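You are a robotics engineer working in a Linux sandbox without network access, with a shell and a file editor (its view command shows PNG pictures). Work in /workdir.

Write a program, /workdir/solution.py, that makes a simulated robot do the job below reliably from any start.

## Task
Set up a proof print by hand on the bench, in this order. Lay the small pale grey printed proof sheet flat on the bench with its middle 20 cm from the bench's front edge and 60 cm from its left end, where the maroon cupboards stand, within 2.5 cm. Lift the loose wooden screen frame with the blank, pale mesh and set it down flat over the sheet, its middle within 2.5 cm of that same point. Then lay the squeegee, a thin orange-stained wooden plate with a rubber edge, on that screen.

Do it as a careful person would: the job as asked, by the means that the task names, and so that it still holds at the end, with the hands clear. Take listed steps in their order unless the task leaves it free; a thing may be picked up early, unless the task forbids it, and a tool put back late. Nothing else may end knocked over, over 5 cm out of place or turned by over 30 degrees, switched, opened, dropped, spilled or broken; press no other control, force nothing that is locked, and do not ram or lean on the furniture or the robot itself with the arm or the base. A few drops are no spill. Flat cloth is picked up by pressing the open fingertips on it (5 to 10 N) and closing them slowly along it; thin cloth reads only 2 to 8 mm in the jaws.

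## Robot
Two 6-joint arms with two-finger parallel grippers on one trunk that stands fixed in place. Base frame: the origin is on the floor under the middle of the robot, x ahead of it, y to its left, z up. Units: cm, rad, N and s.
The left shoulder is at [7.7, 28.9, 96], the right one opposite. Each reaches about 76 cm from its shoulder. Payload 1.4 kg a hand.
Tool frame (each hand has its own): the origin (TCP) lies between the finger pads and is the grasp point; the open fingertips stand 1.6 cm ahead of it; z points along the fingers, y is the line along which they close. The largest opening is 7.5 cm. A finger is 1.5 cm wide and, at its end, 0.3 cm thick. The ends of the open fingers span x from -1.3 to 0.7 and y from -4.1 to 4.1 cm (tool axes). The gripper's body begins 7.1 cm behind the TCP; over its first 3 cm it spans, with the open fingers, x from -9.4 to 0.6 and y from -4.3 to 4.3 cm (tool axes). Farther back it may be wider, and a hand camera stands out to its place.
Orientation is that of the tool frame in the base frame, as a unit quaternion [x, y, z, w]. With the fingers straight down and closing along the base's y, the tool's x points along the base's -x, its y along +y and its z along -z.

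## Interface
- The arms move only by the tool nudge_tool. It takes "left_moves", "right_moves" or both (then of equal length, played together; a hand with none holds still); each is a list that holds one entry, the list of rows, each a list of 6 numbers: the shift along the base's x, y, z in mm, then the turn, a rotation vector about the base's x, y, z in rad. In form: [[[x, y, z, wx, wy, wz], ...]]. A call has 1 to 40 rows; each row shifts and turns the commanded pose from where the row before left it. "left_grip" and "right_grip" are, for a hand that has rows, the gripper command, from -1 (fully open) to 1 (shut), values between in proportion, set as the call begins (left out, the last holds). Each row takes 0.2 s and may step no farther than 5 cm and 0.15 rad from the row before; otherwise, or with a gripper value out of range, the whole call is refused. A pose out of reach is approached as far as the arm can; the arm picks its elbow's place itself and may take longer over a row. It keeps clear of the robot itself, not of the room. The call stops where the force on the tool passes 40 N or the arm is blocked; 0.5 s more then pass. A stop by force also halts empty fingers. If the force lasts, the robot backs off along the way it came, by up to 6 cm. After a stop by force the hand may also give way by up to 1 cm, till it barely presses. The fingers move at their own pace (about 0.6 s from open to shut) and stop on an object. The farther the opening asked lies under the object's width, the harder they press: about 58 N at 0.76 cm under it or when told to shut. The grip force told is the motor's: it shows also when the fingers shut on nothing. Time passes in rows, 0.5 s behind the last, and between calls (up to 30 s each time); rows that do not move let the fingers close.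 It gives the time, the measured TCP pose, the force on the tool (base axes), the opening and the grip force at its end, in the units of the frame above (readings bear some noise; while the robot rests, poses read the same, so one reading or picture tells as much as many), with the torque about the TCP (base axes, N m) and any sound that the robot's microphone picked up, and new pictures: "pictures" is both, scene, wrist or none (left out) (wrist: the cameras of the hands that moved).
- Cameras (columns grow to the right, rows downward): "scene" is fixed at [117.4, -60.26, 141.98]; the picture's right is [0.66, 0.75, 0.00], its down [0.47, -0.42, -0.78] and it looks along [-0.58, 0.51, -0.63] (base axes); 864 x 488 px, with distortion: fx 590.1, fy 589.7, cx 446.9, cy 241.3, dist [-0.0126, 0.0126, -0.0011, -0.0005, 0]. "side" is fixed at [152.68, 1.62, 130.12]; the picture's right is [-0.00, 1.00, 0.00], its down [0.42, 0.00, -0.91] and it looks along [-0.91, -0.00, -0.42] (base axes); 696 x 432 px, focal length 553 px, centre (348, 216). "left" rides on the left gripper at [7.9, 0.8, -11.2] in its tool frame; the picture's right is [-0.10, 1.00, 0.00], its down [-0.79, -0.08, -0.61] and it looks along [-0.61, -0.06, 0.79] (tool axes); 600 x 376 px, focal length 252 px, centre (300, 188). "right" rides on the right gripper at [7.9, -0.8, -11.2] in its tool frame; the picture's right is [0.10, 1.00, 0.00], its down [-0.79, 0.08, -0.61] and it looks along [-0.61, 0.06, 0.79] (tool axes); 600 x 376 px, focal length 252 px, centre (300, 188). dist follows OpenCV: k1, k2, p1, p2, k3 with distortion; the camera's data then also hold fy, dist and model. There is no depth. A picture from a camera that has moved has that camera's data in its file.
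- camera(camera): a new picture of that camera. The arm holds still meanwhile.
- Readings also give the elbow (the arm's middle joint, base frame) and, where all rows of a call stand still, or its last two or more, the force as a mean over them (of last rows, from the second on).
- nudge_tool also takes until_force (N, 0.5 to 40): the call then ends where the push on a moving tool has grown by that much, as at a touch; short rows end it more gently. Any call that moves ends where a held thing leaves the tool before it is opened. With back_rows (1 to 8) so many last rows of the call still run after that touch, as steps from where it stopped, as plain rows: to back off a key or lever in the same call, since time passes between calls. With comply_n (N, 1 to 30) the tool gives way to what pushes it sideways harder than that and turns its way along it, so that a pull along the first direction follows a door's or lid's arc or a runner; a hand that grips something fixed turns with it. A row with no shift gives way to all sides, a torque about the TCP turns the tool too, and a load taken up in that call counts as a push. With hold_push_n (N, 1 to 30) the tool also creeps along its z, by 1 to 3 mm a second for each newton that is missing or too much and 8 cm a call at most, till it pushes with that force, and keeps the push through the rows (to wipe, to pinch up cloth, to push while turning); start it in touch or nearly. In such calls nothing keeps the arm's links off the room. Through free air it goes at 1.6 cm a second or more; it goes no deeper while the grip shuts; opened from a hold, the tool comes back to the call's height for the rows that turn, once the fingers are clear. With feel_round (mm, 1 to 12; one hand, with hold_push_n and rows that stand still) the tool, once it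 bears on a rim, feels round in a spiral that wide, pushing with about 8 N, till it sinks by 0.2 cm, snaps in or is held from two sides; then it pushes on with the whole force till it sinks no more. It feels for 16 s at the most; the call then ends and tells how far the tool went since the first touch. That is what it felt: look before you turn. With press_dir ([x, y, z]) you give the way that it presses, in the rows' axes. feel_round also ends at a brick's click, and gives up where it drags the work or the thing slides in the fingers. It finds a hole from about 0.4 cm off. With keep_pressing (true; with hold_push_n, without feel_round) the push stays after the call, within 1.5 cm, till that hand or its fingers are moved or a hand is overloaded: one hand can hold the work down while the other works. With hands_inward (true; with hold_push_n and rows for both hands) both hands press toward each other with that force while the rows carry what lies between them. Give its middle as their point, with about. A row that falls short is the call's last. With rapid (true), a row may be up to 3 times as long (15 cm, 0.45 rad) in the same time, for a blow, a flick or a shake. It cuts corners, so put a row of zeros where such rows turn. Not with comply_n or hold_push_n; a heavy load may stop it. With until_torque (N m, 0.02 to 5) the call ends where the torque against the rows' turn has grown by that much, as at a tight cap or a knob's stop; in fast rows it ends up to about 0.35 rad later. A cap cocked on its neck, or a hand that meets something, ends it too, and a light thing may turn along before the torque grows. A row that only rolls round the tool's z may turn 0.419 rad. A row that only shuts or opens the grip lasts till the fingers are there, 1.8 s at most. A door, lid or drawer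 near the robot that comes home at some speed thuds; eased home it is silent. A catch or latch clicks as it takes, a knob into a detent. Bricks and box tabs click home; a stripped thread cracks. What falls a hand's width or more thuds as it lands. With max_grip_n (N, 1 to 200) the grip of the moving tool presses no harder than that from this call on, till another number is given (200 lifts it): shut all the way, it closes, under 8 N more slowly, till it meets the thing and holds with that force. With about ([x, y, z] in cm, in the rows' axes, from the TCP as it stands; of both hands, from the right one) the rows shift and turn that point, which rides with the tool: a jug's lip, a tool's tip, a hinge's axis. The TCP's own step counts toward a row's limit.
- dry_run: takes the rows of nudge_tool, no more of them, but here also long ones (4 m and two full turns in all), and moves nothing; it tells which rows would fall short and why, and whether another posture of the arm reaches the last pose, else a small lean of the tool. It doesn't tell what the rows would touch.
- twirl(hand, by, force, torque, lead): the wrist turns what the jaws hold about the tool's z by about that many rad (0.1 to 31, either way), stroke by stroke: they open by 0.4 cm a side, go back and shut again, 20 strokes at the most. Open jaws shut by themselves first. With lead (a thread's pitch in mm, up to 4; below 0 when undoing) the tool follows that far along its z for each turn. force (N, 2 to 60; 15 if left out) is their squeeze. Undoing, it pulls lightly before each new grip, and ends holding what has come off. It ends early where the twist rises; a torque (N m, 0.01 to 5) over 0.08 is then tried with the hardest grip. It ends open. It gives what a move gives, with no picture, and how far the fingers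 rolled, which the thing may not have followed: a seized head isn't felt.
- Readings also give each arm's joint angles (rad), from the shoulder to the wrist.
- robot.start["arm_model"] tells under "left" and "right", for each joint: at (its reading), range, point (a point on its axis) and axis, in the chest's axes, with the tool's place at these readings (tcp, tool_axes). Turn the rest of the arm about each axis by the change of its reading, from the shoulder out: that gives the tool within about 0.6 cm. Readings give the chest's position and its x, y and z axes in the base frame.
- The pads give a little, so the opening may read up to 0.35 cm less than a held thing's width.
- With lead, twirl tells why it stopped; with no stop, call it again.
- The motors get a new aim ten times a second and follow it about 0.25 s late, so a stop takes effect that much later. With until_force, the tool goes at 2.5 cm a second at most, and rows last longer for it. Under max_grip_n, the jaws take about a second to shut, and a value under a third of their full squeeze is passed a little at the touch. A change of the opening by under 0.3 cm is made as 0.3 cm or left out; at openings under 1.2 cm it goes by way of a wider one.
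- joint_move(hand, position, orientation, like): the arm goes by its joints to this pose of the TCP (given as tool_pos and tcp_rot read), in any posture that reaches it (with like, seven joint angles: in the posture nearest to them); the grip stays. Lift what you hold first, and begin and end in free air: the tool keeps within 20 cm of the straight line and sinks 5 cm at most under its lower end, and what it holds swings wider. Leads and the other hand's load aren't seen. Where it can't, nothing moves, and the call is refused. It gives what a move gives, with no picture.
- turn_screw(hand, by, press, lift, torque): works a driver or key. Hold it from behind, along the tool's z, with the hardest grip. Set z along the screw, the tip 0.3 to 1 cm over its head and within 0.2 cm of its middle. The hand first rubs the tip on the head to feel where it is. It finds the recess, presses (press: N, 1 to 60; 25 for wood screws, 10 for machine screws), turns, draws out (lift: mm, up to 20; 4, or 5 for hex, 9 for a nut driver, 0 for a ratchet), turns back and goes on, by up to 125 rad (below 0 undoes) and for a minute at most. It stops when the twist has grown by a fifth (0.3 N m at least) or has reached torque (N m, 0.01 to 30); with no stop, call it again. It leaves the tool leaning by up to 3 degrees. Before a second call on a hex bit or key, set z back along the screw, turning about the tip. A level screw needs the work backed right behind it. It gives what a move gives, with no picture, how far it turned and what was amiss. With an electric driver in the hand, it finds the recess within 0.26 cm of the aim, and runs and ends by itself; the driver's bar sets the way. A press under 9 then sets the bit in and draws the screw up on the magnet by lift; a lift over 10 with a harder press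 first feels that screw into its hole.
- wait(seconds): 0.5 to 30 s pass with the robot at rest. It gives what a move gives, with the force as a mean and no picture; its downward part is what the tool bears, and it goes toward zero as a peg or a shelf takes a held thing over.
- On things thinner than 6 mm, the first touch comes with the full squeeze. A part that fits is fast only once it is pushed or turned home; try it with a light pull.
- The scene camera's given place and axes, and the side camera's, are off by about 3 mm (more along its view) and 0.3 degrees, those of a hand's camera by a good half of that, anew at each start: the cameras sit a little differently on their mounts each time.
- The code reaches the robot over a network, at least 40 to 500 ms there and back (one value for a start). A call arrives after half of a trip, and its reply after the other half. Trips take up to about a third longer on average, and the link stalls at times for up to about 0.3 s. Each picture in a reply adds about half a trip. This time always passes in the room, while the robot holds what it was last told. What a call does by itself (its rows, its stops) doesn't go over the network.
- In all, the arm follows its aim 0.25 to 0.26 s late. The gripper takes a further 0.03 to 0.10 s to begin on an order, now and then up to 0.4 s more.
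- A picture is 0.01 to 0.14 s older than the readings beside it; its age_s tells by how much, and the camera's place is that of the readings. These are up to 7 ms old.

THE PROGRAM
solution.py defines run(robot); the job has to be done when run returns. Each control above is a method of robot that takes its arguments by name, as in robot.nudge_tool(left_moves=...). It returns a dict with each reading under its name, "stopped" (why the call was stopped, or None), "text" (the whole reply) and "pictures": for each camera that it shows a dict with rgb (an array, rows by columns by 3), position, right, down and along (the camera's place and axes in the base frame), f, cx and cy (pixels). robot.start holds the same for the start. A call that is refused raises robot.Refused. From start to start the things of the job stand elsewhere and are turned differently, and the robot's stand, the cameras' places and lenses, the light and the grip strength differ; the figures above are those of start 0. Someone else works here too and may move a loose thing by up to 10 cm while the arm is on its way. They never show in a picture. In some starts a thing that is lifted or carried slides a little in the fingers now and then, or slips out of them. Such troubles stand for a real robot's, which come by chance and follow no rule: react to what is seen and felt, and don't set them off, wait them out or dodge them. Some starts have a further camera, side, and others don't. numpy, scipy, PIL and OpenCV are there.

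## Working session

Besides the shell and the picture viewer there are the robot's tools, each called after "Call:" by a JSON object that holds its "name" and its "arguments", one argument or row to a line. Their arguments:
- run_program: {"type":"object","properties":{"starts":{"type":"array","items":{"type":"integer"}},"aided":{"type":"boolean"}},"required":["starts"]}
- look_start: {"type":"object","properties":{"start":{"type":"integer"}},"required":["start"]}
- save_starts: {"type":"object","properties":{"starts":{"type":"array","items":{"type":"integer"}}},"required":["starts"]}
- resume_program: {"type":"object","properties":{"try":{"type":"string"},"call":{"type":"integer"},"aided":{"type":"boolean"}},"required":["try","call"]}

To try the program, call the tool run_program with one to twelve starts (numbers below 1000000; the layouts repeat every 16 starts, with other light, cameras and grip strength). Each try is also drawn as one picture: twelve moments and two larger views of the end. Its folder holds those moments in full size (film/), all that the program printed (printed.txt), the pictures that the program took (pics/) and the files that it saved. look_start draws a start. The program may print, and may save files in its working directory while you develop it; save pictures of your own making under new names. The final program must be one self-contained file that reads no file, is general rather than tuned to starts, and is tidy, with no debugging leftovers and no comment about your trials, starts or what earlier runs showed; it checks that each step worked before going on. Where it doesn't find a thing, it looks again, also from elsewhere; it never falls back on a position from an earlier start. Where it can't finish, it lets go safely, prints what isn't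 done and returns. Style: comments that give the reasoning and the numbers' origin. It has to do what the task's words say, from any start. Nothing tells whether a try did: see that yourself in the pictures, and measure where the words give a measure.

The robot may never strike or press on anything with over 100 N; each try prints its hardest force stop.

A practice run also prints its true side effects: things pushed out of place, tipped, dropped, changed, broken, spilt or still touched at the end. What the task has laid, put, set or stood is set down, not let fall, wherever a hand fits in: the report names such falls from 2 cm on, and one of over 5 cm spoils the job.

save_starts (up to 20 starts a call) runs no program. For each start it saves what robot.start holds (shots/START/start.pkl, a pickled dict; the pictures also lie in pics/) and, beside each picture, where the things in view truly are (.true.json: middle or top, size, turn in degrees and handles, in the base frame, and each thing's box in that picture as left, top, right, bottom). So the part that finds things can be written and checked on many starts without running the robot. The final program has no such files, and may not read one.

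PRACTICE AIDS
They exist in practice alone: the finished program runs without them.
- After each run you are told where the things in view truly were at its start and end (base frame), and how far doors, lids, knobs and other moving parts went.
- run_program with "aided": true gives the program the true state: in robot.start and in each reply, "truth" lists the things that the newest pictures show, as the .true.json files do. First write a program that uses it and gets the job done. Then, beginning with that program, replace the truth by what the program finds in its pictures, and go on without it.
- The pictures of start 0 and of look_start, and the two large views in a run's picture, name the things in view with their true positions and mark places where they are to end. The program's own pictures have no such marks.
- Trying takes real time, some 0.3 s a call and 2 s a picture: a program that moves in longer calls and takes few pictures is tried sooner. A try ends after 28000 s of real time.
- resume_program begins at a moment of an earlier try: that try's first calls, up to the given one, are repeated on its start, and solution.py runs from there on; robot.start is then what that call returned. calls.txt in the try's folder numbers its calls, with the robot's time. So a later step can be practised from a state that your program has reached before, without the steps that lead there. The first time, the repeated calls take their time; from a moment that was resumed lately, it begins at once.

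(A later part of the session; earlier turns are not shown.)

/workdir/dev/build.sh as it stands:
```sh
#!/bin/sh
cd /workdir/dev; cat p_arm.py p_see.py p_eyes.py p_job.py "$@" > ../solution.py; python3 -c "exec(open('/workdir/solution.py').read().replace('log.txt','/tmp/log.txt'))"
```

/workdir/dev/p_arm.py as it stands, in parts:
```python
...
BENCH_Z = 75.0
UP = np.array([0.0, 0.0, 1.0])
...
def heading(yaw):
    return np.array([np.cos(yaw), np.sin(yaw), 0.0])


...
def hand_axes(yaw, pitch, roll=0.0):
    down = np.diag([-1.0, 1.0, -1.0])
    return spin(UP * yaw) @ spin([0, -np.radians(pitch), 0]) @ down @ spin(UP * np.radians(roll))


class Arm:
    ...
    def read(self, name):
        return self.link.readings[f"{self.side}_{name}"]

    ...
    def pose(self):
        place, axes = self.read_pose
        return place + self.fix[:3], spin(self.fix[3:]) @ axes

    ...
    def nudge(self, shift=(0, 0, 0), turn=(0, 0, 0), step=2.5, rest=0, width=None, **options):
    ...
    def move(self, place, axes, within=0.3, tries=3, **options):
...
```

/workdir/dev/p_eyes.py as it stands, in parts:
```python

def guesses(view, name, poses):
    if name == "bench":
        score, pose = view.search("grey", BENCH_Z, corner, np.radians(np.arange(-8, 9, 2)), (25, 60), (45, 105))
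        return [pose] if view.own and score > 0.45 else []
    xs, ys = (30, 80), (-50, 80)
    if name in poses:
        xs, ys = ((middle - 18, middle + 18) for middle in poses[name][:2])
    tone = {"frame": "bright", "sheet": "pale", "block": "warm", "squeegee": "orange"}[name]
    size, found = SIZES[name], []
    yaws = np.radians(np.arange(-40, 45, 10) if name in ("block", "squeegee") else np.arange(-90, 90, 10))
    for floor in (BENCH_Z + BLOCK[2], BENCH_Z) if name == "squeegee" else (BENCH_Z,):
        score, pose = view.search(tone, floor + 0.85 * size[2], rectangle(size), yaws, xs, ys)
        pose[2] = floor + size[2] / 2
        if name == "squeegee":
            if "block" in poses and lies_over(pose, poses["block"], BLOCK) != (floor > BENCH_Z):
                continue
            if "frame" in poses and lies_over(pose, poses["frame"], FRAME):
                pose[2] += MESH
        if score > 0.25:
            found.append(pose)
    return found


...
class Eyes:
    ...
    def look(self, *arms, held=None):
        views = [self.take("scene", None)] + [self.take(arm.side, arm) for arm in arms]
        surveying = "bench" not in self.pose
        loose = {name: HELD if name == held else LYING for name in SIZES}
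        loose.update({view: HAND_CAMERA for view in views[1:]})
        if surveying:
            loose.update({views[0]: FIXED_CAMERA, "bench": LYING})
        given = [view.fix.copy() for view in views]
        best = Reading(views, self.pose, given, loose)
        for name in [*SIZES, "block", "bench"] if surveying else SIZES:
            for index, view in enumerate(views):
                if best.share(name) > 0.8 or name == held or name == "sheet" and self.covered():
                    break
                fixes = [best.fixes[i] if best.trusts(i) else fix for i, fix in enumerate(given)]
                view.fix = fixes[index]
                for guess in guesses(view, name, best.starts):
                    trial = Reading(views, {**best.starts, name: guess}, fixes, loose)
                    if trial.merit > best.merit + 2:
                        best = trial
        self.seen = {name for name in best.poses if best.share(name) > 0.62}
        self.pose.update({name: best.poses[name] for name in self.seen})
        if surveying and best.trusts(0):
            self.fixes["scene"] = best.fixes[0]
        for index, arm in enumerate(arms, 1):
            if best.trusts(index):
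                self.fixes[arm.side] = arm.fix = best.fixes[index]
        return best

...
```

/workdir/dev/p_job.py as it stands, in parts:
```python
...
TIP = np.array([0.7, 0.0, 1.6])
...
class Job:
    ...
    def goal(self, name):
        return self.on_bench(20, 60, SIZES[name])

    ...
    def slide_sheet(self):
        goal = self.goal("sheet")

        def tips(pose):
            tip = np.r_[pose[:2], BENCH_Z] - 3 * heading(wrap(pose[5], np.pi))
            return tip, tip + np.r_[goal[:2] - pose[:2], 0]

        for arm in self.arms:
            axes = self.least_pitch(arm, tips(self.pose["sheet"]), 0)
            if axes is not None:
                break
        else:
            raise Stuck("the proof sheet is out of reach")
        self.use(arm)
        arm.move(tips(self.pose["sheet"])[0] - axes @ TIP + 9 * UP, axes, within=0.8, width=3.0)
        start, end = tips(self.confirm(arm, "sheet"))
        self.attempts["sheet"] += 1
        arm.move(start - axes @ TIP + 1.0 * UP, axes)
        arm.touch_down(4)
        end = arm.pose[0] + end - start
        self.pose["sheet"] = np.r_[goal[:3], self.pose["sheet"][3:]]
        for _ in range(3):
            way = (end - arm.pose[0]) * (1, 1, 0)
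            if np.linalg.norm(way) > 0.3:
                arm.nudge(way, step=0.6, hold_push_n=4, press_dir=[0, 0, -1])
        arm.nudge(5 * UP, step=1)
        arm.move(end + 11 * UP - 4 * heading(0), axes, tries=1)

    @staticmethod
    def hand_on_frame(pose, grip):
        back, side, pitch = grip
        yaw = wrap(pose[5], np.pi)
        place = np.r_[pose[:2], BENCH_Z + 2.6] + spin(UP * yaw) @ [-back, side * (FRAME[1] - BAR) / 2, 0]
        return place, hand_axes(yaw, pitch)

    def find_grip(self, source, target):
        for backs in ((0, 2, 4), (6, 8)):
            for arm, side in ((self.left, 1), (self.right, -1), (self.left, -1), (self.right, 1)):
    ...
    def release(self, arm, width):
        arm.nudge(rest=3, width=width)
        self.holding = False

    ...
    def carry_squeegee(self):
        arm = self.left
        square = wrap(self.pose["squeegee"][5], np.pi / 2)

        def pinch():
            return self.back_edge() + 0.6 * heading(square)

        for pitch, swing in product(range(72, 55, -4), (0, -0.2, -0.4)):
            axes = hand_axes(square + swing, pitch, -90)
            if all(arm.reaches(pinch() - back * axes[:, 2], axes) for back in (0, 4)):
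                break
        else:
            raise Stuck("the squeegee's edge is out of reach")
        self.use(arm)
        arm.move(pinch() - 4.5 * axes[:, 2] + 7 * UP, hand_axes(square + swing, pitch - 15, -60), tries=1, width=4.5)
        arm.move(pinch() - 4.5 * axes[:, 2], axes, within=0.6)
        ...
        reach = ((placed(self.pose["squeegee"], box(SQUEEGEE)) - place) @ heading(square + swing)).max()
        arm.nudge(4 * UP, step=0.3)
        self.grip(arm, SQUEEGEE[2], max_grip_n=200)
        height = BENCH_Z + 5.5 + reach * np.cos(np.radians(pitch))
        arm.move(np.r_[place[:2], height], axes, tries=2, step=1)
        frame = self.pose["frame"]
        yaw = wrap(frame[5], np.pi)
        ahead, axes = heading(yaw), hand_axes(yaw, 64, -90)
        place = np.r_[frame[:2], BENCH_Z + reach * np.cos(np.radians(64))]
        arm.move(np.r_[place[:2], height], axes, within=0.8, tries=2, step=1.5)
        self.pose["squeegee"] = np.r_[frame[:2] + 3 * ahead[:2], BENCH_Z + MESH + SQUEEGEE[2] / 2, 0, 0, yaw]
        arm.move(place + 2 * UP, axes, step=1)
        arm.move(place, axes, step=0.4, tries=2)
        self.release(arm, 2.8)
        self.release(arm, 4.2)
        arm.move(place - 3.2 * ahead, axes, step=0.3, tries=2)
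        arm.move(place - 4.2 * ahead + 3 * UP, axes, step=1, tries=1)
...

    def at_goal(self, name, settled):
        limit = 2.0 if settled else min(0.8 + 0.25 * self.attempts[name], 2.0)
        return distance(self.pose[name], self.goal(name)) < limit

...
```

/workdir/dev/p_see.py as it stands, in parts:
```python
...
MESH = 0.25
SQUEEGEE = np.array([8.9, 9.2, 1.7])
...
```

```bash
cd /workdir/runs; for s in 22 12; do grep -v LOOK 010_start$s/log.txt | sed -e 's/ z=\[[^]]*\]//' | awk '/STEP slide/{f=1} /STEP set_frame/{f=0} f' | cut -c1-170; grep LOOK 010_start$s/log.txt | head -4 | sed -e 's/| bl.*\] *\[\[/ [[/' | cut -c1-230; done
```

```text
STEP slide_sheet
   6.4 r d=[ -3.1 -17.9  -2.7] a=3.3 -> p=[ 27.09 -36.31 100.14] aim-p=[ 0.   0.1 -0. ] F=[2.9, 0.1, 3.5] w=7.5 q3=1.916 
   9.8 l d=[ 13.5 -23.2 -19.1] a=6.6 -> p=[42.68 20.91 85.91] aim-p=[ 0.2 -0.  -0.3] F=[-7.4, 3.4, -0.7] w=2.97 q3=1.702 
  11.4 l d=[ 0.3 -0.3 -8.3] a=1.0 -> p=[43.13 20.96 77.92] aim-p=[-0.1 -0.1 -0.5] F=[-0.9, 0.9, 2.3] w=2.97 q3=1.833 
  12.2 l d=[-0.3 -0.1 -0.2] a=1.0 -> p=[42.58 20.89 77.33] aim-p=[ 0.2 -0.2 -0.1] F=[-2.5, 1.0, 1.2] w=2.97 q3=1.831 
  12.9 l d=[ 0.3 -0.   0.4] a=0.7 -> p=[42.64 20.93 77.42] aim-p=[ 0.4 -0.2  0.1] F=[-0.3, 0.7, 0.2] w=2.97 q3=1.827 
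  14.9 l d=[0 0 0] a=0.0 -> p=[43.14 20.79 76.63] aim-p=[-0.1 -0.1  0.9] F=[-1.6, -0.4, 7.0] w=2.97 q3=1.831 push 
  20.2 l d=[ 10. -10.   0.] a=0.0 -> p=[53.24 10.95 76.71] aim-p=[-0.2 -0.3  0.9] F=[-12.9, 5.4, 6.7] w=2.97 q3=0.918 push 
  21.8 l d=[0. 0. 5.] a=0.0 -> p=[52.6  11.03 78.75] aim-p=[ 0.4 -0.3  3.8] F=[1.7, -0.6, -1.7] w=2.97 q3=0.859 
  23.3 l d=[-3.5 -0.3  8.9] a=1.5 -> p=[49.6  10.52 88.08] aim-p=[-0.1 -0.1  3.4] F=[11.2, -4.7, 0.6] w=2.97 q3=0.967 
  LOOK 1 sq+0.95 [51.3 35.2 79.8]0 e[0.4 0.2 0. ] | fr+0.97 [ 58.7 -10.7  76.6]0 e[ 0.3  0.3 -0. ]  [[0.4, 0.1, -0.2, 0.2, -0.1, -5.3], [0.2, -0.3, -0.2, -2.4, 3.4, 2.4]]
  LOOK 2 sq+0.99 [51.3 35.3 79.8]0 e[0.4 0.3 0. ] | fr+0.98 [ 58.7 -10.7  76.6]0 e[ 0.3  0.3 -0. ]  [[0.3, 0.4, -0.1, 0.5, 0.6, -5.2]]
  LOOK 3 sq+0.99 [51.3 35.3 79.8]0 e[0.4 0.3 0. ] | fr+0.97 [ 58.7 -10.7  76.6]0 e[ 0.3  0.3 -0. ]  [[0.4, 0.6, -0.4, 0.8, 1.1, -5.4]]
  LOOK 4 sq+1.00 [51.4 35.2 79.8]0 e[0.5 0.2 0. ] | fr+0.96 [ 58.7 -10.7  76.6]0 e[ 0.3  0.3 -0. ]  [[0.2, 0.8, -0.6, 3.4, 1.1, -4.9]]
STEP slide_sheet
   7.3 r d=[ -3.3 -18.3  -2.5] a=4.1 -> p=[ 26.96 -36.28 100.28] aim-p=[-0.   0.1 -0. ] F=[-0.6, 0.3, 0.2] w=7.5 q3=1.902 
  10.1 l d=[ 13.5 -12.7 -18.5] a=1.5 -> p=[42.41 30.65 86.02] aim-p=[ 0.2 -0.  -0.3] F=[-5.8, 0.2, 0.0] w=3.02 q3=1.813 
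  12.2 l d=[ 0.2 -0.6 -8.5] a=1.7 -> p=[42.99 30.7  78.09] aim-p=[-0.4 -0.2 -0.7] F=[-0.2, -0.2, 2.0] w=3.02 q3=1.908 
  13.1 l d=[-0.6 -0.1 -0.4] a=1.0 -> p=[42.43 30.56 77.61] aim-p=[-0.4 -0.1 -0.6] F=[0.0, 0.3, 1.8] w=3.02 q3=1.922 
  15.1 l d=[0 0 0] a=0.0 -> p=[42.4  30.54 76.33] aim-p=[-0.4 -0.1  0.7] F=[-0.6, 0.8, 4.7] w=3.02 q3=1.934 push 
  20.6 l d=[ 10. -10.   0.] a=0.0 -> p=[52.43 20.66 76.32] aim-p=[-0.4 -0.2  0.7] F=[-6.5, 1.6, 6.1] w=3.0 q3=1.286 push 
  22.3 l d=[0. 0. 5.] a=0.0 -> p=[51.8  20.55 78.77] aim-p=[ 0.3 -0.1  3.3] F=[0.0, 1.5, -2.6] w=3.02 q3=1.239 
  23.8 l d=[-3.4  0.   8.6] a=1.9 -> p=[48.91 20.36 87.77] aim-p=[-0.2  0.1  2.8] F=[9.7, 0.0, -0.2] w=3.02 q3=1.339 
  LOOK 1 sq+0.99 [50.8 44.9 79.8]1 e[-0.1 -0.1  0. ] | fr+0.96 [ 56.7 -15.5  76.6]0 e[-0.   0.4  0. ] | be+0.97 [35. 81. 75.]0 | sh+0.99 [45. 31. 75.]7 e[ 0.   0.  -0.1]  [[0.2, -0.7, -0.7, 0.7, 2.9, -0.9], [0.2, 0.1, -0.3, -1.0, 
  LOOK 2 sq+0.99 [50.8 45.  79.9]0 e[-0.1  0.   0.1] | fr+0.90 [ 56.7 -15.4  76.6]0 e[-0.   0.5 -0. ] | be+0.86 [35. 81. 75.]0 | sh+1.00 [45.  31.  75.1]7 e[-0. -0. -0.]  [[-0.0, -0.1, -0.5, 2.4, 2.0, -0.5]]
  LOOK 3 sq+0.99 [50.8 44.9 79.9]1 e[-0.1 -0.1  0.1] | fr+0.89 [ 56.7 -15.7  76.6]0 e[-0.   0.2 -0. ] | be+0.92 [35. 81. 75.]0 | sh+0.98 [55.1 21.2 75.1]7 e[ 0.  0. -0.]  [[0.2, 0.2, -0.7, 3.0, 1.9, -0.6]]
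  LOOK 4 sq+1.00 [50.8 45.  79.9]0 e[-0.1 -0.   0.1] | fr+0.96 [ 56.7 -15.6  76.6]0 e[-0.   0.3 -0. ] | be+0.92 [35. 81. 75.]0 | sh+1.00 [55.1 21.4 75.1]7 e[ 0.   0.2 -0. ]  [[0.6, 1.0, -0.9, 4.0, 0.6, 0.0]]
```

```bash
cd /workdir/runs; for s in 21 12; do awk '/STEP carry_sq/{f=1} f' 010_start$s/log.txt | sed -e 's/LOOK \([0-9]*\).*\(sq[+-][^|]*\).*\(fr[+-][^|]*\).*\(\[\[.*\)/LOOK \1 \2 \3 \4/' | cut -c1-200; done
```

```text
STEP carry_squeegee 2.5
 103.7 l d=[-4.  1. -4.] a=59.9 -> p=[46.63 36.59 88.27] z=[ 0.8 -0.1 -0.6] aim-p=[ 0.2 -0.   0.7] F=[2.5, -1.0, 2.5] w=4.48 q3=2.452 
 105.7 l d=[-0.3 -0.1 -7. ] a=34.9 -> p=[46.27 36.43 81.79] z=[ 0.93 -0.15 -0.34] aim-p=[ 0.3 -0.   0.2] F=[-0.7, -1.4, 4.9] w=4.48 q3=2.601 
 106.6 l d=[ 0.1  0.  -0.5] a=3.5 -> p=[46.27 36.42 81.78] z=[ 0.93 -0.15 -0.34] aim-p=[ 0.4  0.  -0.4] F=[-1.0, 0.2, 3.3] w=4.48 q3=2.601 
 107.4 l d=[ 0.1  0.  -0.5] a=3.5 -> p=[46.52 36.7  81.37] z=[ 0.92 -0.2  -0.32] aim-p=[ 0.2 -0.2 -0.5] F=[0.3, -0.5, 3.7] w=4.48 q3=2.55 
  LOOK 16 sq+0.96 [54.4 35.6 79.9]-1 e[0.1 0.7 0.1]  fr+1.00 [59.5 12.  76.6]1 e[0.1 0.5 0. ] [1, 1]  [[1.5, 0.0, -1.8, -1.2, 5.2, -1.4]]
 108.9 l d=[-0.1 -0.5 -0.1] a=2.6 -> p=[47.81 36.46 80.66] z=[ 0.93 -0.2  -0.31] aim-p=[ 0.2 -0.5 -0.4] F=[0.1, 0.4, -1.0] w=4.48 q3=2.55 
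 110.8 l d=[ 2.7 -0.9 -0.8] a=0.2 -> p=[50.36 35.25 80.13] z=[ 0.93 -0.21 -0.29] aim-p=[ 0.3 -0.1 -0.7] F=[-3.6, 0.3, -0.4] w=4.48 q3=2.466 
 112.0 l d=[ 0.1  0.4 -0.3] a=1.6 -> p=[50.44 35.54 79.65] z=[ 0.93 -0.2  -0.31] aim-p=[ 0.4 -0.1 -0.5] F=[0.4, -0.1, 3.4] w=4.48 q3=2.454 
 115.7 l d=[0 0 0] a=0.0 -> p=[50.84 35.62 80.88] z=[ 0.94 -0.2  -0.27] aim-p=[-0.  -0.2 -1.7] F=[-0.6, 0.1, 2.4] w=2.05 q3=2.45 
 119.2 l d=[0. 0. 4.] a=0.0 -> p=[50.3  35.45 82.66] z=[ 0.92 -0.2  -0.34] aim-p=[0.5 0.  0.5] F=[1.1, 0.3, -5.7] w=1.69 q3=2.498 
 121.2 l d=[0 0 0] a=0.0 -> p=[50.29 35.5  82.65] z=[ 0.92 -0.21 -0.34] aim-p=[ 0.5 -0.   0.5] F=[1.4, -0.9, -3.6] w=1.64 q3=2.498 
 122.1 l d=[0.2 0.1 0.6] a=2.5 -> p=[50.44 35.57 83.09] z=[ 0.93 -0.2  -0.32] aim-p=[0.6 0.  0.7] F=[1.9, 0.9, -0.6] w=1.64 q3=2.501 
 126.2 l d=[  9.1 -23.6   0.2] a=14.6 -> p=[59.61 12.03 83.94] z=[ 0.9   0.02 -0.43] aim-p=[ 0.5 -0.   0.1] F=[-3.6, 2.9, 0.6] w=1.64 q3=2.128 
 127.0 l d=[-0.1 -0.  -0.6] a=3.2 -> p=[59.47 12.04 83.06] z=[ 0.89  0.02 -0.45] aim-p=[ 0.6 -0.   0.3] F=[-3.2, 1.5, 1.3] w=1.64 q3=2.126 
 128.3 l d=[ 0.1 -0.  -2.1] a=1.0 -> p=[59.4  12.11 80.89] z=[ 0.89  0.01 -0.45] aim-p=[ 0.7 -0.1  0.4] F=[-3.6, 1.2, 1.9] w=1.64 q3=2.122 
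 129.9 l d=[ 0.1 -0.1 -1.9] a=0.6 -> p=[60.2  11.87 80.36] z=[ 0.92  0.01 -0.4 ] aim-p=[ 0.1  0.  -1. ] F=[-3.4, 0.2, 4.1] w=1.64 q3=2.089 
 131.4 l d=[-0.7  0.1 -1.4] a=2.9 -> p=[60.16 11.77 80.27] z=[ 0.92  0.   -0.39] aim-p=[-0.5  0.3 -2.3] F=[-0.1, -0.9, 2.0] w=1.64 q3=2.089 
 132.9 l d=[0 0 0] a=0.0 -> p=[60.02 11.8  79.78] z=[ 0.91  0.   -0.41] aim-p=[-0.4  0.2 -1.8] F=[-0.8, -1.1, 1.8] w=2.83 q3=2.089 
 134.5 l d=[0 0 0] a=0.0 -> p=[59.88 11.53 79.46] z=[ 0.91 -0.   -0.42] aim-p=[-0.3  0.5 -1.5] F=[1.6, -0.8, 1.0] w=4.21 q3=2.087 
 137.6 l d=[-3.5  0.4 -0.5] a=1.6 -> p=[56.82 11.93 79.22] z=[ 0.91 -0.   -0.42] aim-p=[-0.7  0.6 -1.7] F=[3.8, -1.9, -1.5] w=4.21 q3=2.224 
 138.9 l d=[-0.5  0.  -0.3] a=2.0 -> p=[56.44 12.   79.23] z=[ 0.9   0.01 -0.43] aim-p=[-0.8  0.5 -2. ] F=[2.9, 0.4, -1.6] w=4.21 q3=2.236 
 140.1 l d=[-1.1 -0.   2.7] a=0.6 -> p=[54.25 12.48 79.71] z=[ 0.87  0.02 -0.49] aim-p=[0.3 0.  0.2] F=[2.6, -0.6, -4.2] w=4.23 q3=2.32 
 143.2 l d=[-2.7 -0.6 11.3] a=64.8 -> p=[51.55 12.07 91.73] z=[ 0.5  -0.08 -0.86] aim-p=[ 0.3 -0.1 -0.5] F=[-6.5, 2.2, -1.0] w=4.23 q3=1.653 
  LOOK 17 sq+0.96 [62.2 14.3 76.1]9 e[ 0.1  0.6 -0. ]  fr+1.00 [59.1 12.7 76.6]0 e[0.2 0.5 0. ] [1, 1]  [[0.3, 1.5, -1.7, 3.4, 5.8, -2.1]]
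STEP None
 146.4 l d=[-23.3  26.4   8.2] a=34.4 -> p=[27.03 39.87 99.43] z=[ 0.09 -0.01 -1.  ] aim-p=[0.2 0.  0. ] F=[0.2, -0.2, -2.8] w=7.51 q3=1.831 
STEP carry_squeegee 2.5
  91.9 l d=[-3.8  0.1 -3.8] a=69.4 -> p=[41.01 44.95 88.28] z=[ 0.82  0.06 -0.56] aim-p=[-0.   0.   0.4] F=[2.1, 2.0, -0.4] w=4.47 q3=2.501 
  94.0 l d=[ 0.1 -0.1 -7. ] a=35.2 -> p=[41.12 44.72 81.53] z=[ 0.95  0.04 -0.31] aim-p=[-0.   0.1  0.1] F=[-0.7, -0.2, 3.3] w=4.47 q3=2.63 
  94.9 l d=[ 0.   0.1 -0.3] a=1.7 -> p=[41.26 44.87 81.31] z=[ 0.95  0.02 -0.31] aim-p=[-0.1  0.1 -0. ] F=[1.5, -1.8, -0.4] w=4.47 q3=2.604 
  LOOK 16 sq+0.98 [49.3 44.9 79.9]1 e[ 0.  -0.   0.1]  fr+0.79 [54.8 21.2 76.6]0 e[ 0.1  0.1 -0. ]  [[1.2, -0.4, -0.9, -1.2, 2.7, 1.2]]
  96.7 l d=[ 0.4 -0.3 -0.3] a=3.1 -> p=[42.53 44.94 80.82] z=[ 0.95  0.02 -0.3 ] aim-p=[-0.  -0.1 -0.1] F=[-0.5, -1.0, -1.1] w=4.47 q3=2.585 
  98.8 l d=[ 2.9 -0.1 -1. ] a=0.5 -> p=[45.38 44.89 80.04] z=[ 0.95  0.01 -0.31] aim-p=[ 0.  -0.1 -0.2] F=[-2.0, -0.5, 3.3] w=4.47 q3=2.487 
 102.5 l d=[0 0 0] a=0.0 -> p=[45.77 45.04 80.55] z=[ 0.96  0.01 -0.28] aim-p=[-0.3 -0.3 -0.8] F=[-0.2, 0.1, 2.1] w=2.08 q3=2.477 
 105.9 l d=[0. 0. 4.] a=0.0 -> p=[45.27 44.65 82.99] z=[ 0.94 -0.   -0.33] aim-p=[0.2 0.1 0.8] F=[0.3, 0.9, -4.9] w=1.68 q3=2.527 
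 108.0 l d=[0 0 0] a=0.0 -> p=[45.24 44.6  82.96] z=[ 0.94 -0.   -0.33] aim-p=[0.2 0.2 0.8] F=[1.3, 0.9, -5.1] w=1.65 q3=2.531 
 108.9 l d=[0.2 0.2 0.1] a=2.1 -> p=[45.55 45.05 83.67] z=[ 0.95  0.02 -0.3 ] aim-p=[ 0.1 -0.   0.2] F=[-0.6, 1.4, 2.2] w=1.65 q3=2.532 
 109.7 l d=[-0.1 -0.2 -0.6] a=1.1 -> p=[45.37 44.79 82.86] z=[ 0.95  0.02 -0.31] aim-p=[0.2 0.  0.4] F=[-0.6, 0.0, 1.3] w=1.65 q3=2.532 
 113.8 l d=[  9.4 -23.6   0.2] a=7.8 -> p=[54.39 21.31 82.25] z=[ 0.89 -0.01 -0.45] aim-p=[ 0.6 -0.   1.2] F=[-1.7, 1.2, -4.0] w=1.65 q3=2.423 
 114.7 l d=[ 0.4 -0.1  0.8] a=1.4 -> p=[54.56 21.3  82.48] z=[ 0.89 -0.01 -0.45] aim-p=[ 0.8 -0.1  1.8] F=[0.1, 0.6, -4.0] w=1.65 q3=2.417 
 115.7 l d=[ 0.2 -0.1 -1.8] a=1.0 -> p=[54.98 21.16 81.6 ] z=[ 0.91  0.   -0.43] aim-p=[ 0.6 -0.1  0.9] F=[-1.8, 1.0, 3.5] w=1.65 q3=2.402 
 116.6 l d=[-0.2  0.1 -1. ] a=0.9 -> p=[54.79 21.18 80.55] z=[ 0.9   0.   -0.44] aim-p=[ 0.5 -0.   1. ] F=[-2.3, 0.8, 2.8] w=1.65 q3=2.4 
 118.3 l d=[-0.   0.  -1.9] a=0.2 -> p=[55.05 21.2  79.37] z=[ 0.91  0.   -0.42] aim-p=[0.3 0.  0.2] F=[-1.5, -0.6, 2.1] w=1.65 q3=2.379 
 119.3 l d=[-0.3  0.  -0.7] a=1.4 -> p=[55.14 21.24 79.27] z=[ 0.91 -0.   -0.41] aim-p=[-0.1 -0.  -0.4] F=[-2.2, 0.1, 3.4] w=1.65 q3=2.375 
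 121.0 l d=[0 0 0] a=0.0 -> p=[55.   21.21 78.82] z=[ 0.9  -0.01 -0.43] aim-p=[0. 0. 0.] F=[-1.1, -0.5, 3.2] w=2.85 q3=2.374 
 122.7 l d=[0 0 0] a=0.0 -> p=[54.98 21.18 78.8 ] z=[ 0.9  -0.01 -0.43] aim-p=[0.  0.  0.1] F=[-1.5, -0.2, 1.7] w=4.25 q3=2.374 
 125.8 l d=[-3.4  0.1 -0.2] a=0.7 -> p=[51.83 21.16 78.48] z=[ 0.9  -0.02 -0.44] aim-p=[-0.2  0.1  0.2] F=[2.0, 0.8, -3.9] w=4.25 q3=2.498 
 126.9 l d=[-0.3  0.1  0.2] a=0.8 -> p=[51.46 21.28 78.5 ] z=[ 0.9  -0.   -0.44] aim-p=[-0.1  0.1  0.4] F=[3.1, -0.2, -6.4] w=4.25 q3=2.515 
 128.4 l d=[-0.9 -0.   3.1] a=0.2 -> p=[50.58 21.16 81.64] z=[ 0.9   0.   -0.44] aim-p=[-0.1  0.1  0.4] F=[1.8, 1.3, -4.4] w=4.25 q3=2.585 
 131.5 l d=[-3.8  0.1  9. ] a=68.2 -> p=[46.65 21.31 91.09] z=[ 0.48 -0.06 -0.88] aim-p=[-0.   0.1 -0.1] F=[-2.3, 0.6, -2.1] w=4.25 q3=1.936 
  LOOK 17 sq+0.98 [57.3 21.7 76.1]-2 e[-0.1  0.2 -0. ]  fr+0.97 [54.6 21.3 76.6]-1 e[-0.1  0.1  0. ]  [[0.1, 0.4, -0.8, 2.5, 2.2, -0.1]]
STEP None
 134.1 l d=[-18.6  17.9   8.8] a=34.2 -> p=[27.06 39.73 99.32] z=[ 0.1  -0.01 -1.  ] aim-p=[-0.1  0.4  0.6] F=[-0.3, -2.0, -2.3] w=7.5 q3=1.82 
```

View /workdir/runs/010_start21/film.png

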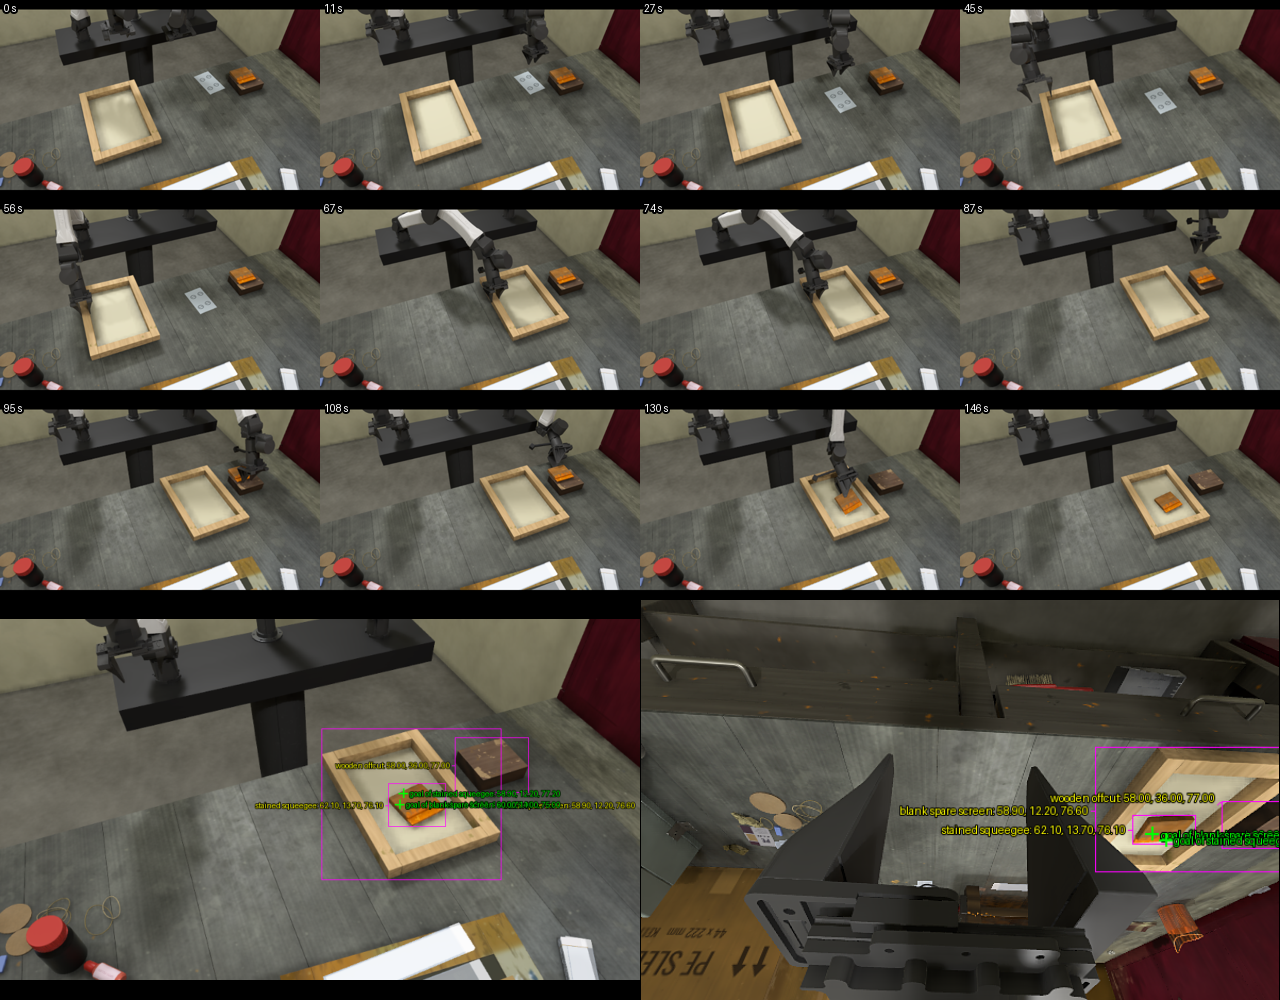

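```bash
cd /workdir/dev && python3 - <<'EOF'
import re
s=open('p_job.py').read()
old=s[s.index("        end = arm.pose[0] + end - start\n"):s.index("    @staticmethod\n    def hand_on_frame")]
new='''        self.pose["sheet"] = np.r_[goal[:3], self.pose["sheet"][3:]]
        arm.nudge(end - start, step=0.6, hold_push_n=4, press_dir=[0, 0, -1])
        arm.nudge((0.7, 0, 5), step=1)
        arm.move(end - axes @ TIP + (-4, 0, 11), axes, tries=1)

'''
s=s.replace(old,new)
s=s.replace("for pitch, swing in product(range(72, 55, -4), (0, -0.2, -0.4)):","for swing, pitch in product((0, -0.2, -0.4, -0.6), (72, 68, 64)):")
old=s[s.index("        place = np.r_[frame[:2], BENCH_Z + reach"):s.index("    def at_goal")]
new='''        place = np.r_[frame[:2] - 2 * heading(yaw + np.pi / 2)[:2], BENCH_Z + reach * np.cos(np.radians(64))]
        arm.move(np.r_[place[:2], height], axes, within=0.8, tries=2, step=1.5)
        self.pose["squeegee"] = np.r_[place[:2] + 3 * ahead[:2], BENCH_Z + MESH + SQUEEGEE[2] / 2, 0, 0, yaw]
        arm.move(place + 2 * UP, axes, step=1)
        arm.move(place, axes, step=0.4, tries=1)
        self.release(arm, 2.8)
        self.release(arm, 4.2)
        arm.nudge(-3.5 * ahead, step=0.3)
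        arm.nudge(3 * UP - ahead, step=1)
        arm.move(place - 8 * ahead + 12 * UP, hand_axes(yaw, 30, -30), tries=1)

'''
s=s.replace(old,new)
open('p_job.py','w').write(s)
s=open('p_eyes.py').read()
s=s.replace("def guesses(view, name, poses):","def guesses(view, name, poses, near):")
s=s.replace("    if name in poses:\n        xs, ys","    if near:\n        xs, ys")
s=s.replace("guesses(view, name, best.starts):","guesses(view, name, best.starts, near=name in self.seen):")
open('p_eyes.py','w').write(s)
EOF
./build.sh p_debug.py
```

```text
(no output)
```

Call:
{"name": "run_program", "arguments": {
  "starts": [100,101,102,103,104,105,106,107]
}}

```text
start 100: the program ran to its end; ended at 175 s after 126 calls; force stops 0; side effects: none; picture: runs/011_start100/film.png
truly, at the start (base frame, cm): proof sheet middle [45.0, 31.0, 75.1], its own corners [[37.5, 34.5, 75.0], [38.6, 25.8, 75.0], [52.5, 27.5, 75.0], [51.4, 36.2, 75.0]], 100% lying open; front bench strip top [47.5, 17.0, 75.0], turned -90.0 degrees; blank spare screen middle [60.3, -11.6, 76.6], turned 0.0 degrees; stained squeegee middle [50.9, 45.0, 79.8], turned -90.0 degrees; wooden offcut middle [53.0, 46.0, 77.0], turned -90.0 degrees; left bench drawer middle [52.5, 28.5, 59.6], slid to 0.0 (shut 0.0, open 32.0)
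truly, at the end (base frame, cm): proof sheet middle [55.0, 21.5, 75.0], its own corners [[47.4, 24.8, 75.0], [48.8, 16.1, 75.0], [62.6, 18.2, 75.0], [61.3, 26.9, 75.0]], 100% lying open; front bench strip top [47.5, 17.0, 75.0], turned -90.0 degrees; blank spare screen middle [55.0, 21.0, 76.6], turned 0.0 degrees; stained squeegee middle [57.8, 19.0, 76.1], turned -92.0 degrees; wooden offcut middle [52.8, 46.0, 77.0], turned -91.0 degrees; rubber band middle [58.2, -42.5, 75.2]; rubber band middle [55.0, -51.9, 75.2]; rubber band middle [56.1, -52.9, 75.2]; rubber band middle [59.9, -45.1, 75.1]; rubber band middle [57.1, -52.7, 75.1]; cardboard disc middle [53.8, -59.6, 75.1], turned -90.0 degrees; red jar lid middle [65.8, -50.2, 84.5], turned -90.0 degrees
truly, parts that move: left bench drawer slides from 0 (shut) to 320 (open) mm: 0 at the start, 0 to 0 on the way, 0 at the end; press lamp switch turns from -12 (shut) to 12 (open) degrees: -12 at the start, -12 to -12 on the way, -12 at the end
slide_sheet; set_frame; set_frame; draw_squeegee_out 1.0; carry_squeegee 2.9; None;

start 101: the program ran to its end; ended at 226 s after 156 calls; force stops 0; side effects: none; picture: runs/011_start101/film.png
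truly, at the start (base frame, cm): proof sheet middle [50.0, 21.0, 75.1], its own corners [[42.5, 24.5, 75.0], [43.6, 15.8, 75.0], [57.5, 17.5, 75.0], [56.4, 26.2, 75.0]], 100% lying open; front bench strip top [52.5, 7.0, 75.0], turned -90.0 degrees; blank spare screen middle [55.6, -26.2, 76.6], turned 0.0 degrees; stained squeegee middle [55.9, 35.0, 79.8], turned -90.0 degrees
truly, at the end (base frame, cm): proof sheet middle [60.2, 11.7, 75.0], its own corners [[52.7, 15.3, 75.0], [53.8, 6.6, 75.0], [67.7, 8.2, 75.0], [66.6, 16.9, 75.0]], 100% lying open; front bench strip top [52.5, 7.0, 75.0], turned -90.0 degrees; blank spare screen middle [60.0, 11.9, 76.6], turned 1.0 degrees; stained squeegee middle [63.1, 10.7, 76.1], turned -90.0 degrees; wooden offcut middle [58.8, 36.0, 77.0], turned -90.0 degrees
truly, parts that move: left bench drawer slides from 0 (shut) to 320 (open) mm: 0 at the start, 0 to 0 on the way, 0 at the end; press lamp switch turns from -12 (shut) to 12 (open) degrees: -12 at the start, -12 to -12 on the way, -12 at the end
slide_sheet; set_frame; set_frame; draw_squeegee_out 1.0; carry_squeegee 2.2; Trying again, because the jaws closed to 2.41 cm instead of 1.7 cm.
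carry_squeegee 2.5; None;

start 102: the program ran to its end; ended at 278 s after 231 calls; force stops 0; side effects: none; picture: runs/011_start102/film.png
truly, at the start (base frame, cm): proof sheet middle [45.0, 21.0, 75.1], its own corners [[37.5, 24.5, 75.0], [38.6, 15.8, 75.0], [52.5, 17.5, 75.0], [51.4, 26.2, 75.0]], 100% lying open; front bench strip top [47.5, 7.0, 75.0], turned -90.0 degrees; blank spare screen middle [58.4, -11.0, 76.6], turned 0.0 degrees; stained squeegee middle [50.9, 35.0, 79.8], turned -90.0 degrees; wooden offcut middle [53.0, 36.0, 77.0], turned -90.0 degrees; left bench drawer middle [52.5, 18.5, 59.6], slid to 0.0 (shut 0.0, open 32.0)
truly, at the end (base frame, cm): proof sheet middle [55.1, 11.7, 75.0], its own corners [[47.6, 15.2, 75.0], [48.7, 6.5, 75.0], [62.6, 8.2, 75.0], [61.5, 16.9, 75.0]], 100% lying open; front bench strip top [47.5, 7.0, 75.0], turned -90.0 degrees; blank spare screen middle [54.9, 11.5, 76.6], turned 0.0 degrees; stained squeegee middle [57.7, 9.8, 76.1], turned -92.0 degrees; wooden offcut middle [54.0, 35.9, 77.0], turned -93.0 degrees; rubber band middle [58.2, -52.5, 75.2]
truly, parts that move: left bench drawer slides from 0 (shut) to 320 (open) mm: 0 at the start, 0 to 0 on the way, 0 at the end
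slide_sheet; set_frame; draw_squeegee_out 1.0; Trying again, because the squeegee is not where it was.
draw_squeegee_out -1.9; carry_squeegee 2.2; Trying again, because the jaws closed to 2.49 cm instead of 1.7 cm.
carry_squeegee 2.4; Trying again, because the jaws closed to 2.38 cm instead of 1.7 cm.
carry_squeegee 2.5; Trying again, because the jaws closed to 2.55 cm instead of 1.7 cm.
draw_squeegee_out 1.7; carry_squeegee 2.3; Trying again, because the jaws closed to 2.41 cm instead of 1.7 cm.
carry_squeegee 2.4; Trying again, because the jaws closed to 2.35 cm instead of 1.7 cm.
carry_squeegee 2.2; Trying again, because the jaws closed to 2.38 cm instead of 1.7 cm.
carry_squeegee 2.2; Trying again, because the jaws closed to 2.35 cm instead of 1.7 cm.
carry_squeegee 2.0; Trying again, because the jaws closed to 2.44 cm instead of 1.7 cm.
carry_squeegee 2.5; None;

start 103: the program ran to its end; ended at 120 s after 86 calls; force stops 0; side effects: none; picture: runs/011_start103/film.png
truly, at the start (base frame, cm): proof sheet middle [45.0, 26.0, 75.1], its own corners [[37.5, 29.5, 75.0], [38.6, 20.8, 75.0], [52.5, 22.5, 75.0], [51.4, 31.2, 75.0]], 100% lying open; front bench strip top [47.5, 12.0, 75.0], turned -90.0 degrees; blank spare screen middle [47.9, -16.9, 76.6], turned 0.0 degrees; stained squeegee middle [50.9, 40.0, 79.8], turned -90.0 degrees; wooden offcut middle [53.0, 41.0, 77.0], turned -90.0 degrees; left bench drawer middle [52.5, 23.5, 59.6], slid to 0.0 (shut 0.0, open 32.0); rubber band middle [58.2, -47.5, 75.2]
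truly, at the end (base frame, cm): proof sheet middle [55.0, 16.2, 75.0], its own corners [[47.5, 19.7, 75.0], [48.6, 11.0, 75.0], [62.5, 12.8, 75.0], [61.4, 21.5, 75.0]], 100% lying open; front bench strip top [47.5, 12.0, 75.0], turned -90.0 degrees; blank spare screen middle [54.9, 16.0, 76.6], turned 0.0 degrees; stained squeegee middle [57.9, 14.2, 76.1], turned -92.0 degrees; wooden offcut middle [53.0, 41.0, 77.0], turned -90.0 degrees; rubber band middle [58.2, -47.5, 75.2]; rubber band middle [55.0, -56.9, 75.2]; rubber band middle [59.9, -50.1, 75.1]; rubber band middle [56.1, -57.9, 75.2]
truly, parts that move: left bench drawer slides from 0 (shut) to 320 (open) mm: 0 at the start, 0 to 0 on the way, 0 at the end
slide_sheet; set_frame; draw_squeegee_out 1.0; carry_squeegee 2.4; None;

start 104: the program ran to its end; ended at 157 s after 131 calls; force stops 0; side effects: none; picture: runs/011_start104/film.png
truly, at the start (base frame, cm): proof sheet middle [50.0, 26.0, 75.1], its own corners [[42.5, 29.5, 75.0], [43.6, 20.8, 75.0], [57.5, 22.5, 75.0], [56.4, 31.2, 75.0]], 100% lying open; front bench strip top [52.5, 12.0, 75.0], turned -90.0 degrees; blank spare screen middle [58.7, -24.2, 76.6], turned 0.0 degrees; stained squeegee middle [55.9, 40.0, 79.8], turned -90.0 degrees; wooden offcut middle [58.0, 41.0, 77.0], turned -90.0 degrees; left bench drawer middle [57.5, 23.5, 59.6], slid to 0.0 (shut 0.0, open 32.0); rubber band middle [63.2, -47.4, 75.2]; rubber band middle [64.9, -50.1, 75.1]
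truly, at the end (base frame, cm): proof sheet middle [60.7, 16.6, 75.0], its own corners [[53.2, 20.2, 75.0], [54.2, 11.5, 75.0], [68.1, 13.1, 75.0], [67.1, 21.8, 75.0]], 100% lying open; front bench strip top [52.5, 12.0, 75.0], turned -90.0 degrees; blank spare screen middle [59.9, 16.2, 76.6], turned 0.0 degrees; stained squeegee middle [63.5, 14.8, 76.1], turned -90.0 degrees; wooden offcut middle [57.9, 41.0, 77.0], turned -90.0 degrees
truly, parts that move: left bench drawer slides from 0 (shut) to 320 (open) mm: 0 at the start, 0 to 0 on the way, 0 at the end; press lamp switch turns from -12 (shut) to 12 (open) degrees: -12 at the start, -12 to -12 on the way, -12 at the end
slide_sheet; set_frame; set_frame; draw_squeegee_out 1.0; carry_squeegee 3.0; None;

start 105: the program ran to its end; ended at 167 s after 119 calls; force stops 0; side effects: none; picture: runs/011_start105/film.png
truly, at the start (base frame, cm): proof sheet middle [50.0, 26.0, 75.1], its own corners [[42.5, 29.5, 75.0], [43.6, 20.8, 75.0], [57.5, 22.5, 75.0], [56.4, 31.2, 75.0]], 100% lying open; front bench strip top [52.5, 12.0, 75.0], turned -90.0 degrees; blank spare screen middle [56.5, -12.8, 76.6], turned 0.0 degrees; stained squeegee middle [55.9, 40.0, 79.8], turned -90.0 degrees
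truly, at the end (base frame, cm): proof sheet middle [60.4, 16.7, 75.0], its own corners [[52.9, 20.2, 75.0], [54.1, 11.5, 75.0], [67.9, 13.2, 75.0], [66.8, 22.0, 75.0]], 100% lying open; front bench strip top [52.5, 12.0, 75.0], turned -90.0 degrees; blank spare screen middle [60.2, 16.2, 76.6], turned 0.0 degrees; stained squeegee middle [63.7, 14.7, 76.1], turned -88.0 degrees; wooden offcut middle [57.8, 41.0, 77.0], turned -90.0 degrees
truly, parts that move: left bench drawer slides from 0 (shut) to 320 (open) mm: 0 at the start, 0 to 0 on the way, 0 at the end
slide_sheet; slide_sheet; set_frame; draw_squeegee_out 1.0; Trying again, because the squeegee is not where it was.
draw_squeegee_out -2.0; carry_squeegee 2.1; None;

start 106: the program ran to its end; ended at 153 s after 108 calls; force stops 0; side effects: none; picture: runs/011_start106/film.png
truly, at the start (base frame, cm): proof sheet middle [45.0, 26.0, 75.1], its own corners [[37.5, 29.5, 75.0], [38.6, 20.8, 75.0], [52.5, 22.5, 75.0], [51.4, 31.2, 75.0]], 100% lying open; front bench strip top [47.5, 12.0, 75.0], turned -90.0 degrees; blank spare screen middle [54.0, -25.0, 76.6], turned 0.0 degrees; stained squeegee middle [50.9, 40.0, 79.8], turned -90.0 degrees; rubber band middle [58.2, -47.4, 75.2]; wooden offcut middle [53.0, 41.0, 77.0], turned -90.0 degrees; left bench drawer middle [52.5, 23.5, 59.6], slid to 0.0 (shut 0.0, open 32.0); rubber band middle [59.9, -50.1, 75.1]
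truly, at the end (base frame, cm): proof sheet middle [54.8, 17.5, 75.0], its own corners [[47.6, 21.6, 75.0], [48.0, 12.8, 75.0], [62.0, 13.5, 75.0], [61.6, 22.3, 75.0]], 100% lying open; front bench strip top [47.5, 12.0, 75.0], turned -90.0 degrees; blank spare screen middle [55.0, 16.1, 76.6], turned 0.0 degrees; stained squeegee middle [58.0, 14.0, 76.1], turned -93.0 degrees; wooden offcut middle [52.9, 41.0, 77.0], turned -90.0 degrees; rubber band middle [58.2, -47.4, 75.2]; rubber band middle [55.1, -56.9, 75.2]; rubber band middle [59.9, -50.1, 75.1]
truly, parts that move: left bench drawer slides from 0 (shut) to 320 (open) mm: 0 at the start, 0 to 0 on the way, 0 at the end
slide_sheet; set_frame; draw_squeegee_out 1.0; Trying again, because the fingertips did not get down behind the squeegee.
draw_squeegee_out 0.9; carry_squeegee 3.1; None;

start 107: the program ran to its end; ended at 138 s after 88 calls; force stops 0; side effects: none; picture: runs/011_start107/film.png
truly, at the start (base frame, cm): proof sheet middle [45.0, 26.0, 75.1], its own corners [[37.5, 29.5, 75.0], [38.6, 20.8, 75.0], [52.5, 22.5, 75.0], [51.4, 31.2, 75.0]], 100% lying open; front bench strip top [47.5, 12.0, 75.0], turned -90.0 degrees; blank spare screen middle [60.3, -4.1, 76.6], turned 0.0 degrees; stained squeegee middle [50.9, 40.0, 79.8], turned -90.0 degrees; wooden offcut middle [53.0, 41.0, 77.0], turned -90.0 degrees; left bench drawer middle [52.5, 23.5, 59.6], slid to 0.0 (shut 0.0, open 32.0)
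truly, at the end (base frame, cm): proof sheet middle [55.1, 16.6, 75.0], its own corners [[47.6, 20.1, 75.0], [48.7, 11.4, 75.0], [62.6, 13.1, 75.0], [61.5, 21.8, 75.0]], 100% lying open; front bench strip top [47.5, 12.0, 75.0], turned -90.0 degrees; blank spare screen middle [54.8, 16.1, 76.6], turned 0.0 degrees; stained squeegee middle [57.9, 14.5, 76.1], turned -91.0 degrees; wooden offcut middle [53.0, 41.0, 77.0], turned -90.0 degrees; rubber band middle [58.2, -47.5, 75.2]; rubber band middle [55.0, -56.9, 75.2]; rubber band middle [59.9, -50.1, 75.1]; rubber band middle [56.1, -57.9, 75.2]; rubber band middle [57.1, -57.7, 75.1]
truly, parts that move: left bench drawer slides from 0 (shut) to 320 (open) mm: 0 at the start, 0 to 0 on the way, 0 at the end
slide_sheet; set_frame; draw_squeegee_out 1.1; carry_squeegee 3.0; None;
```

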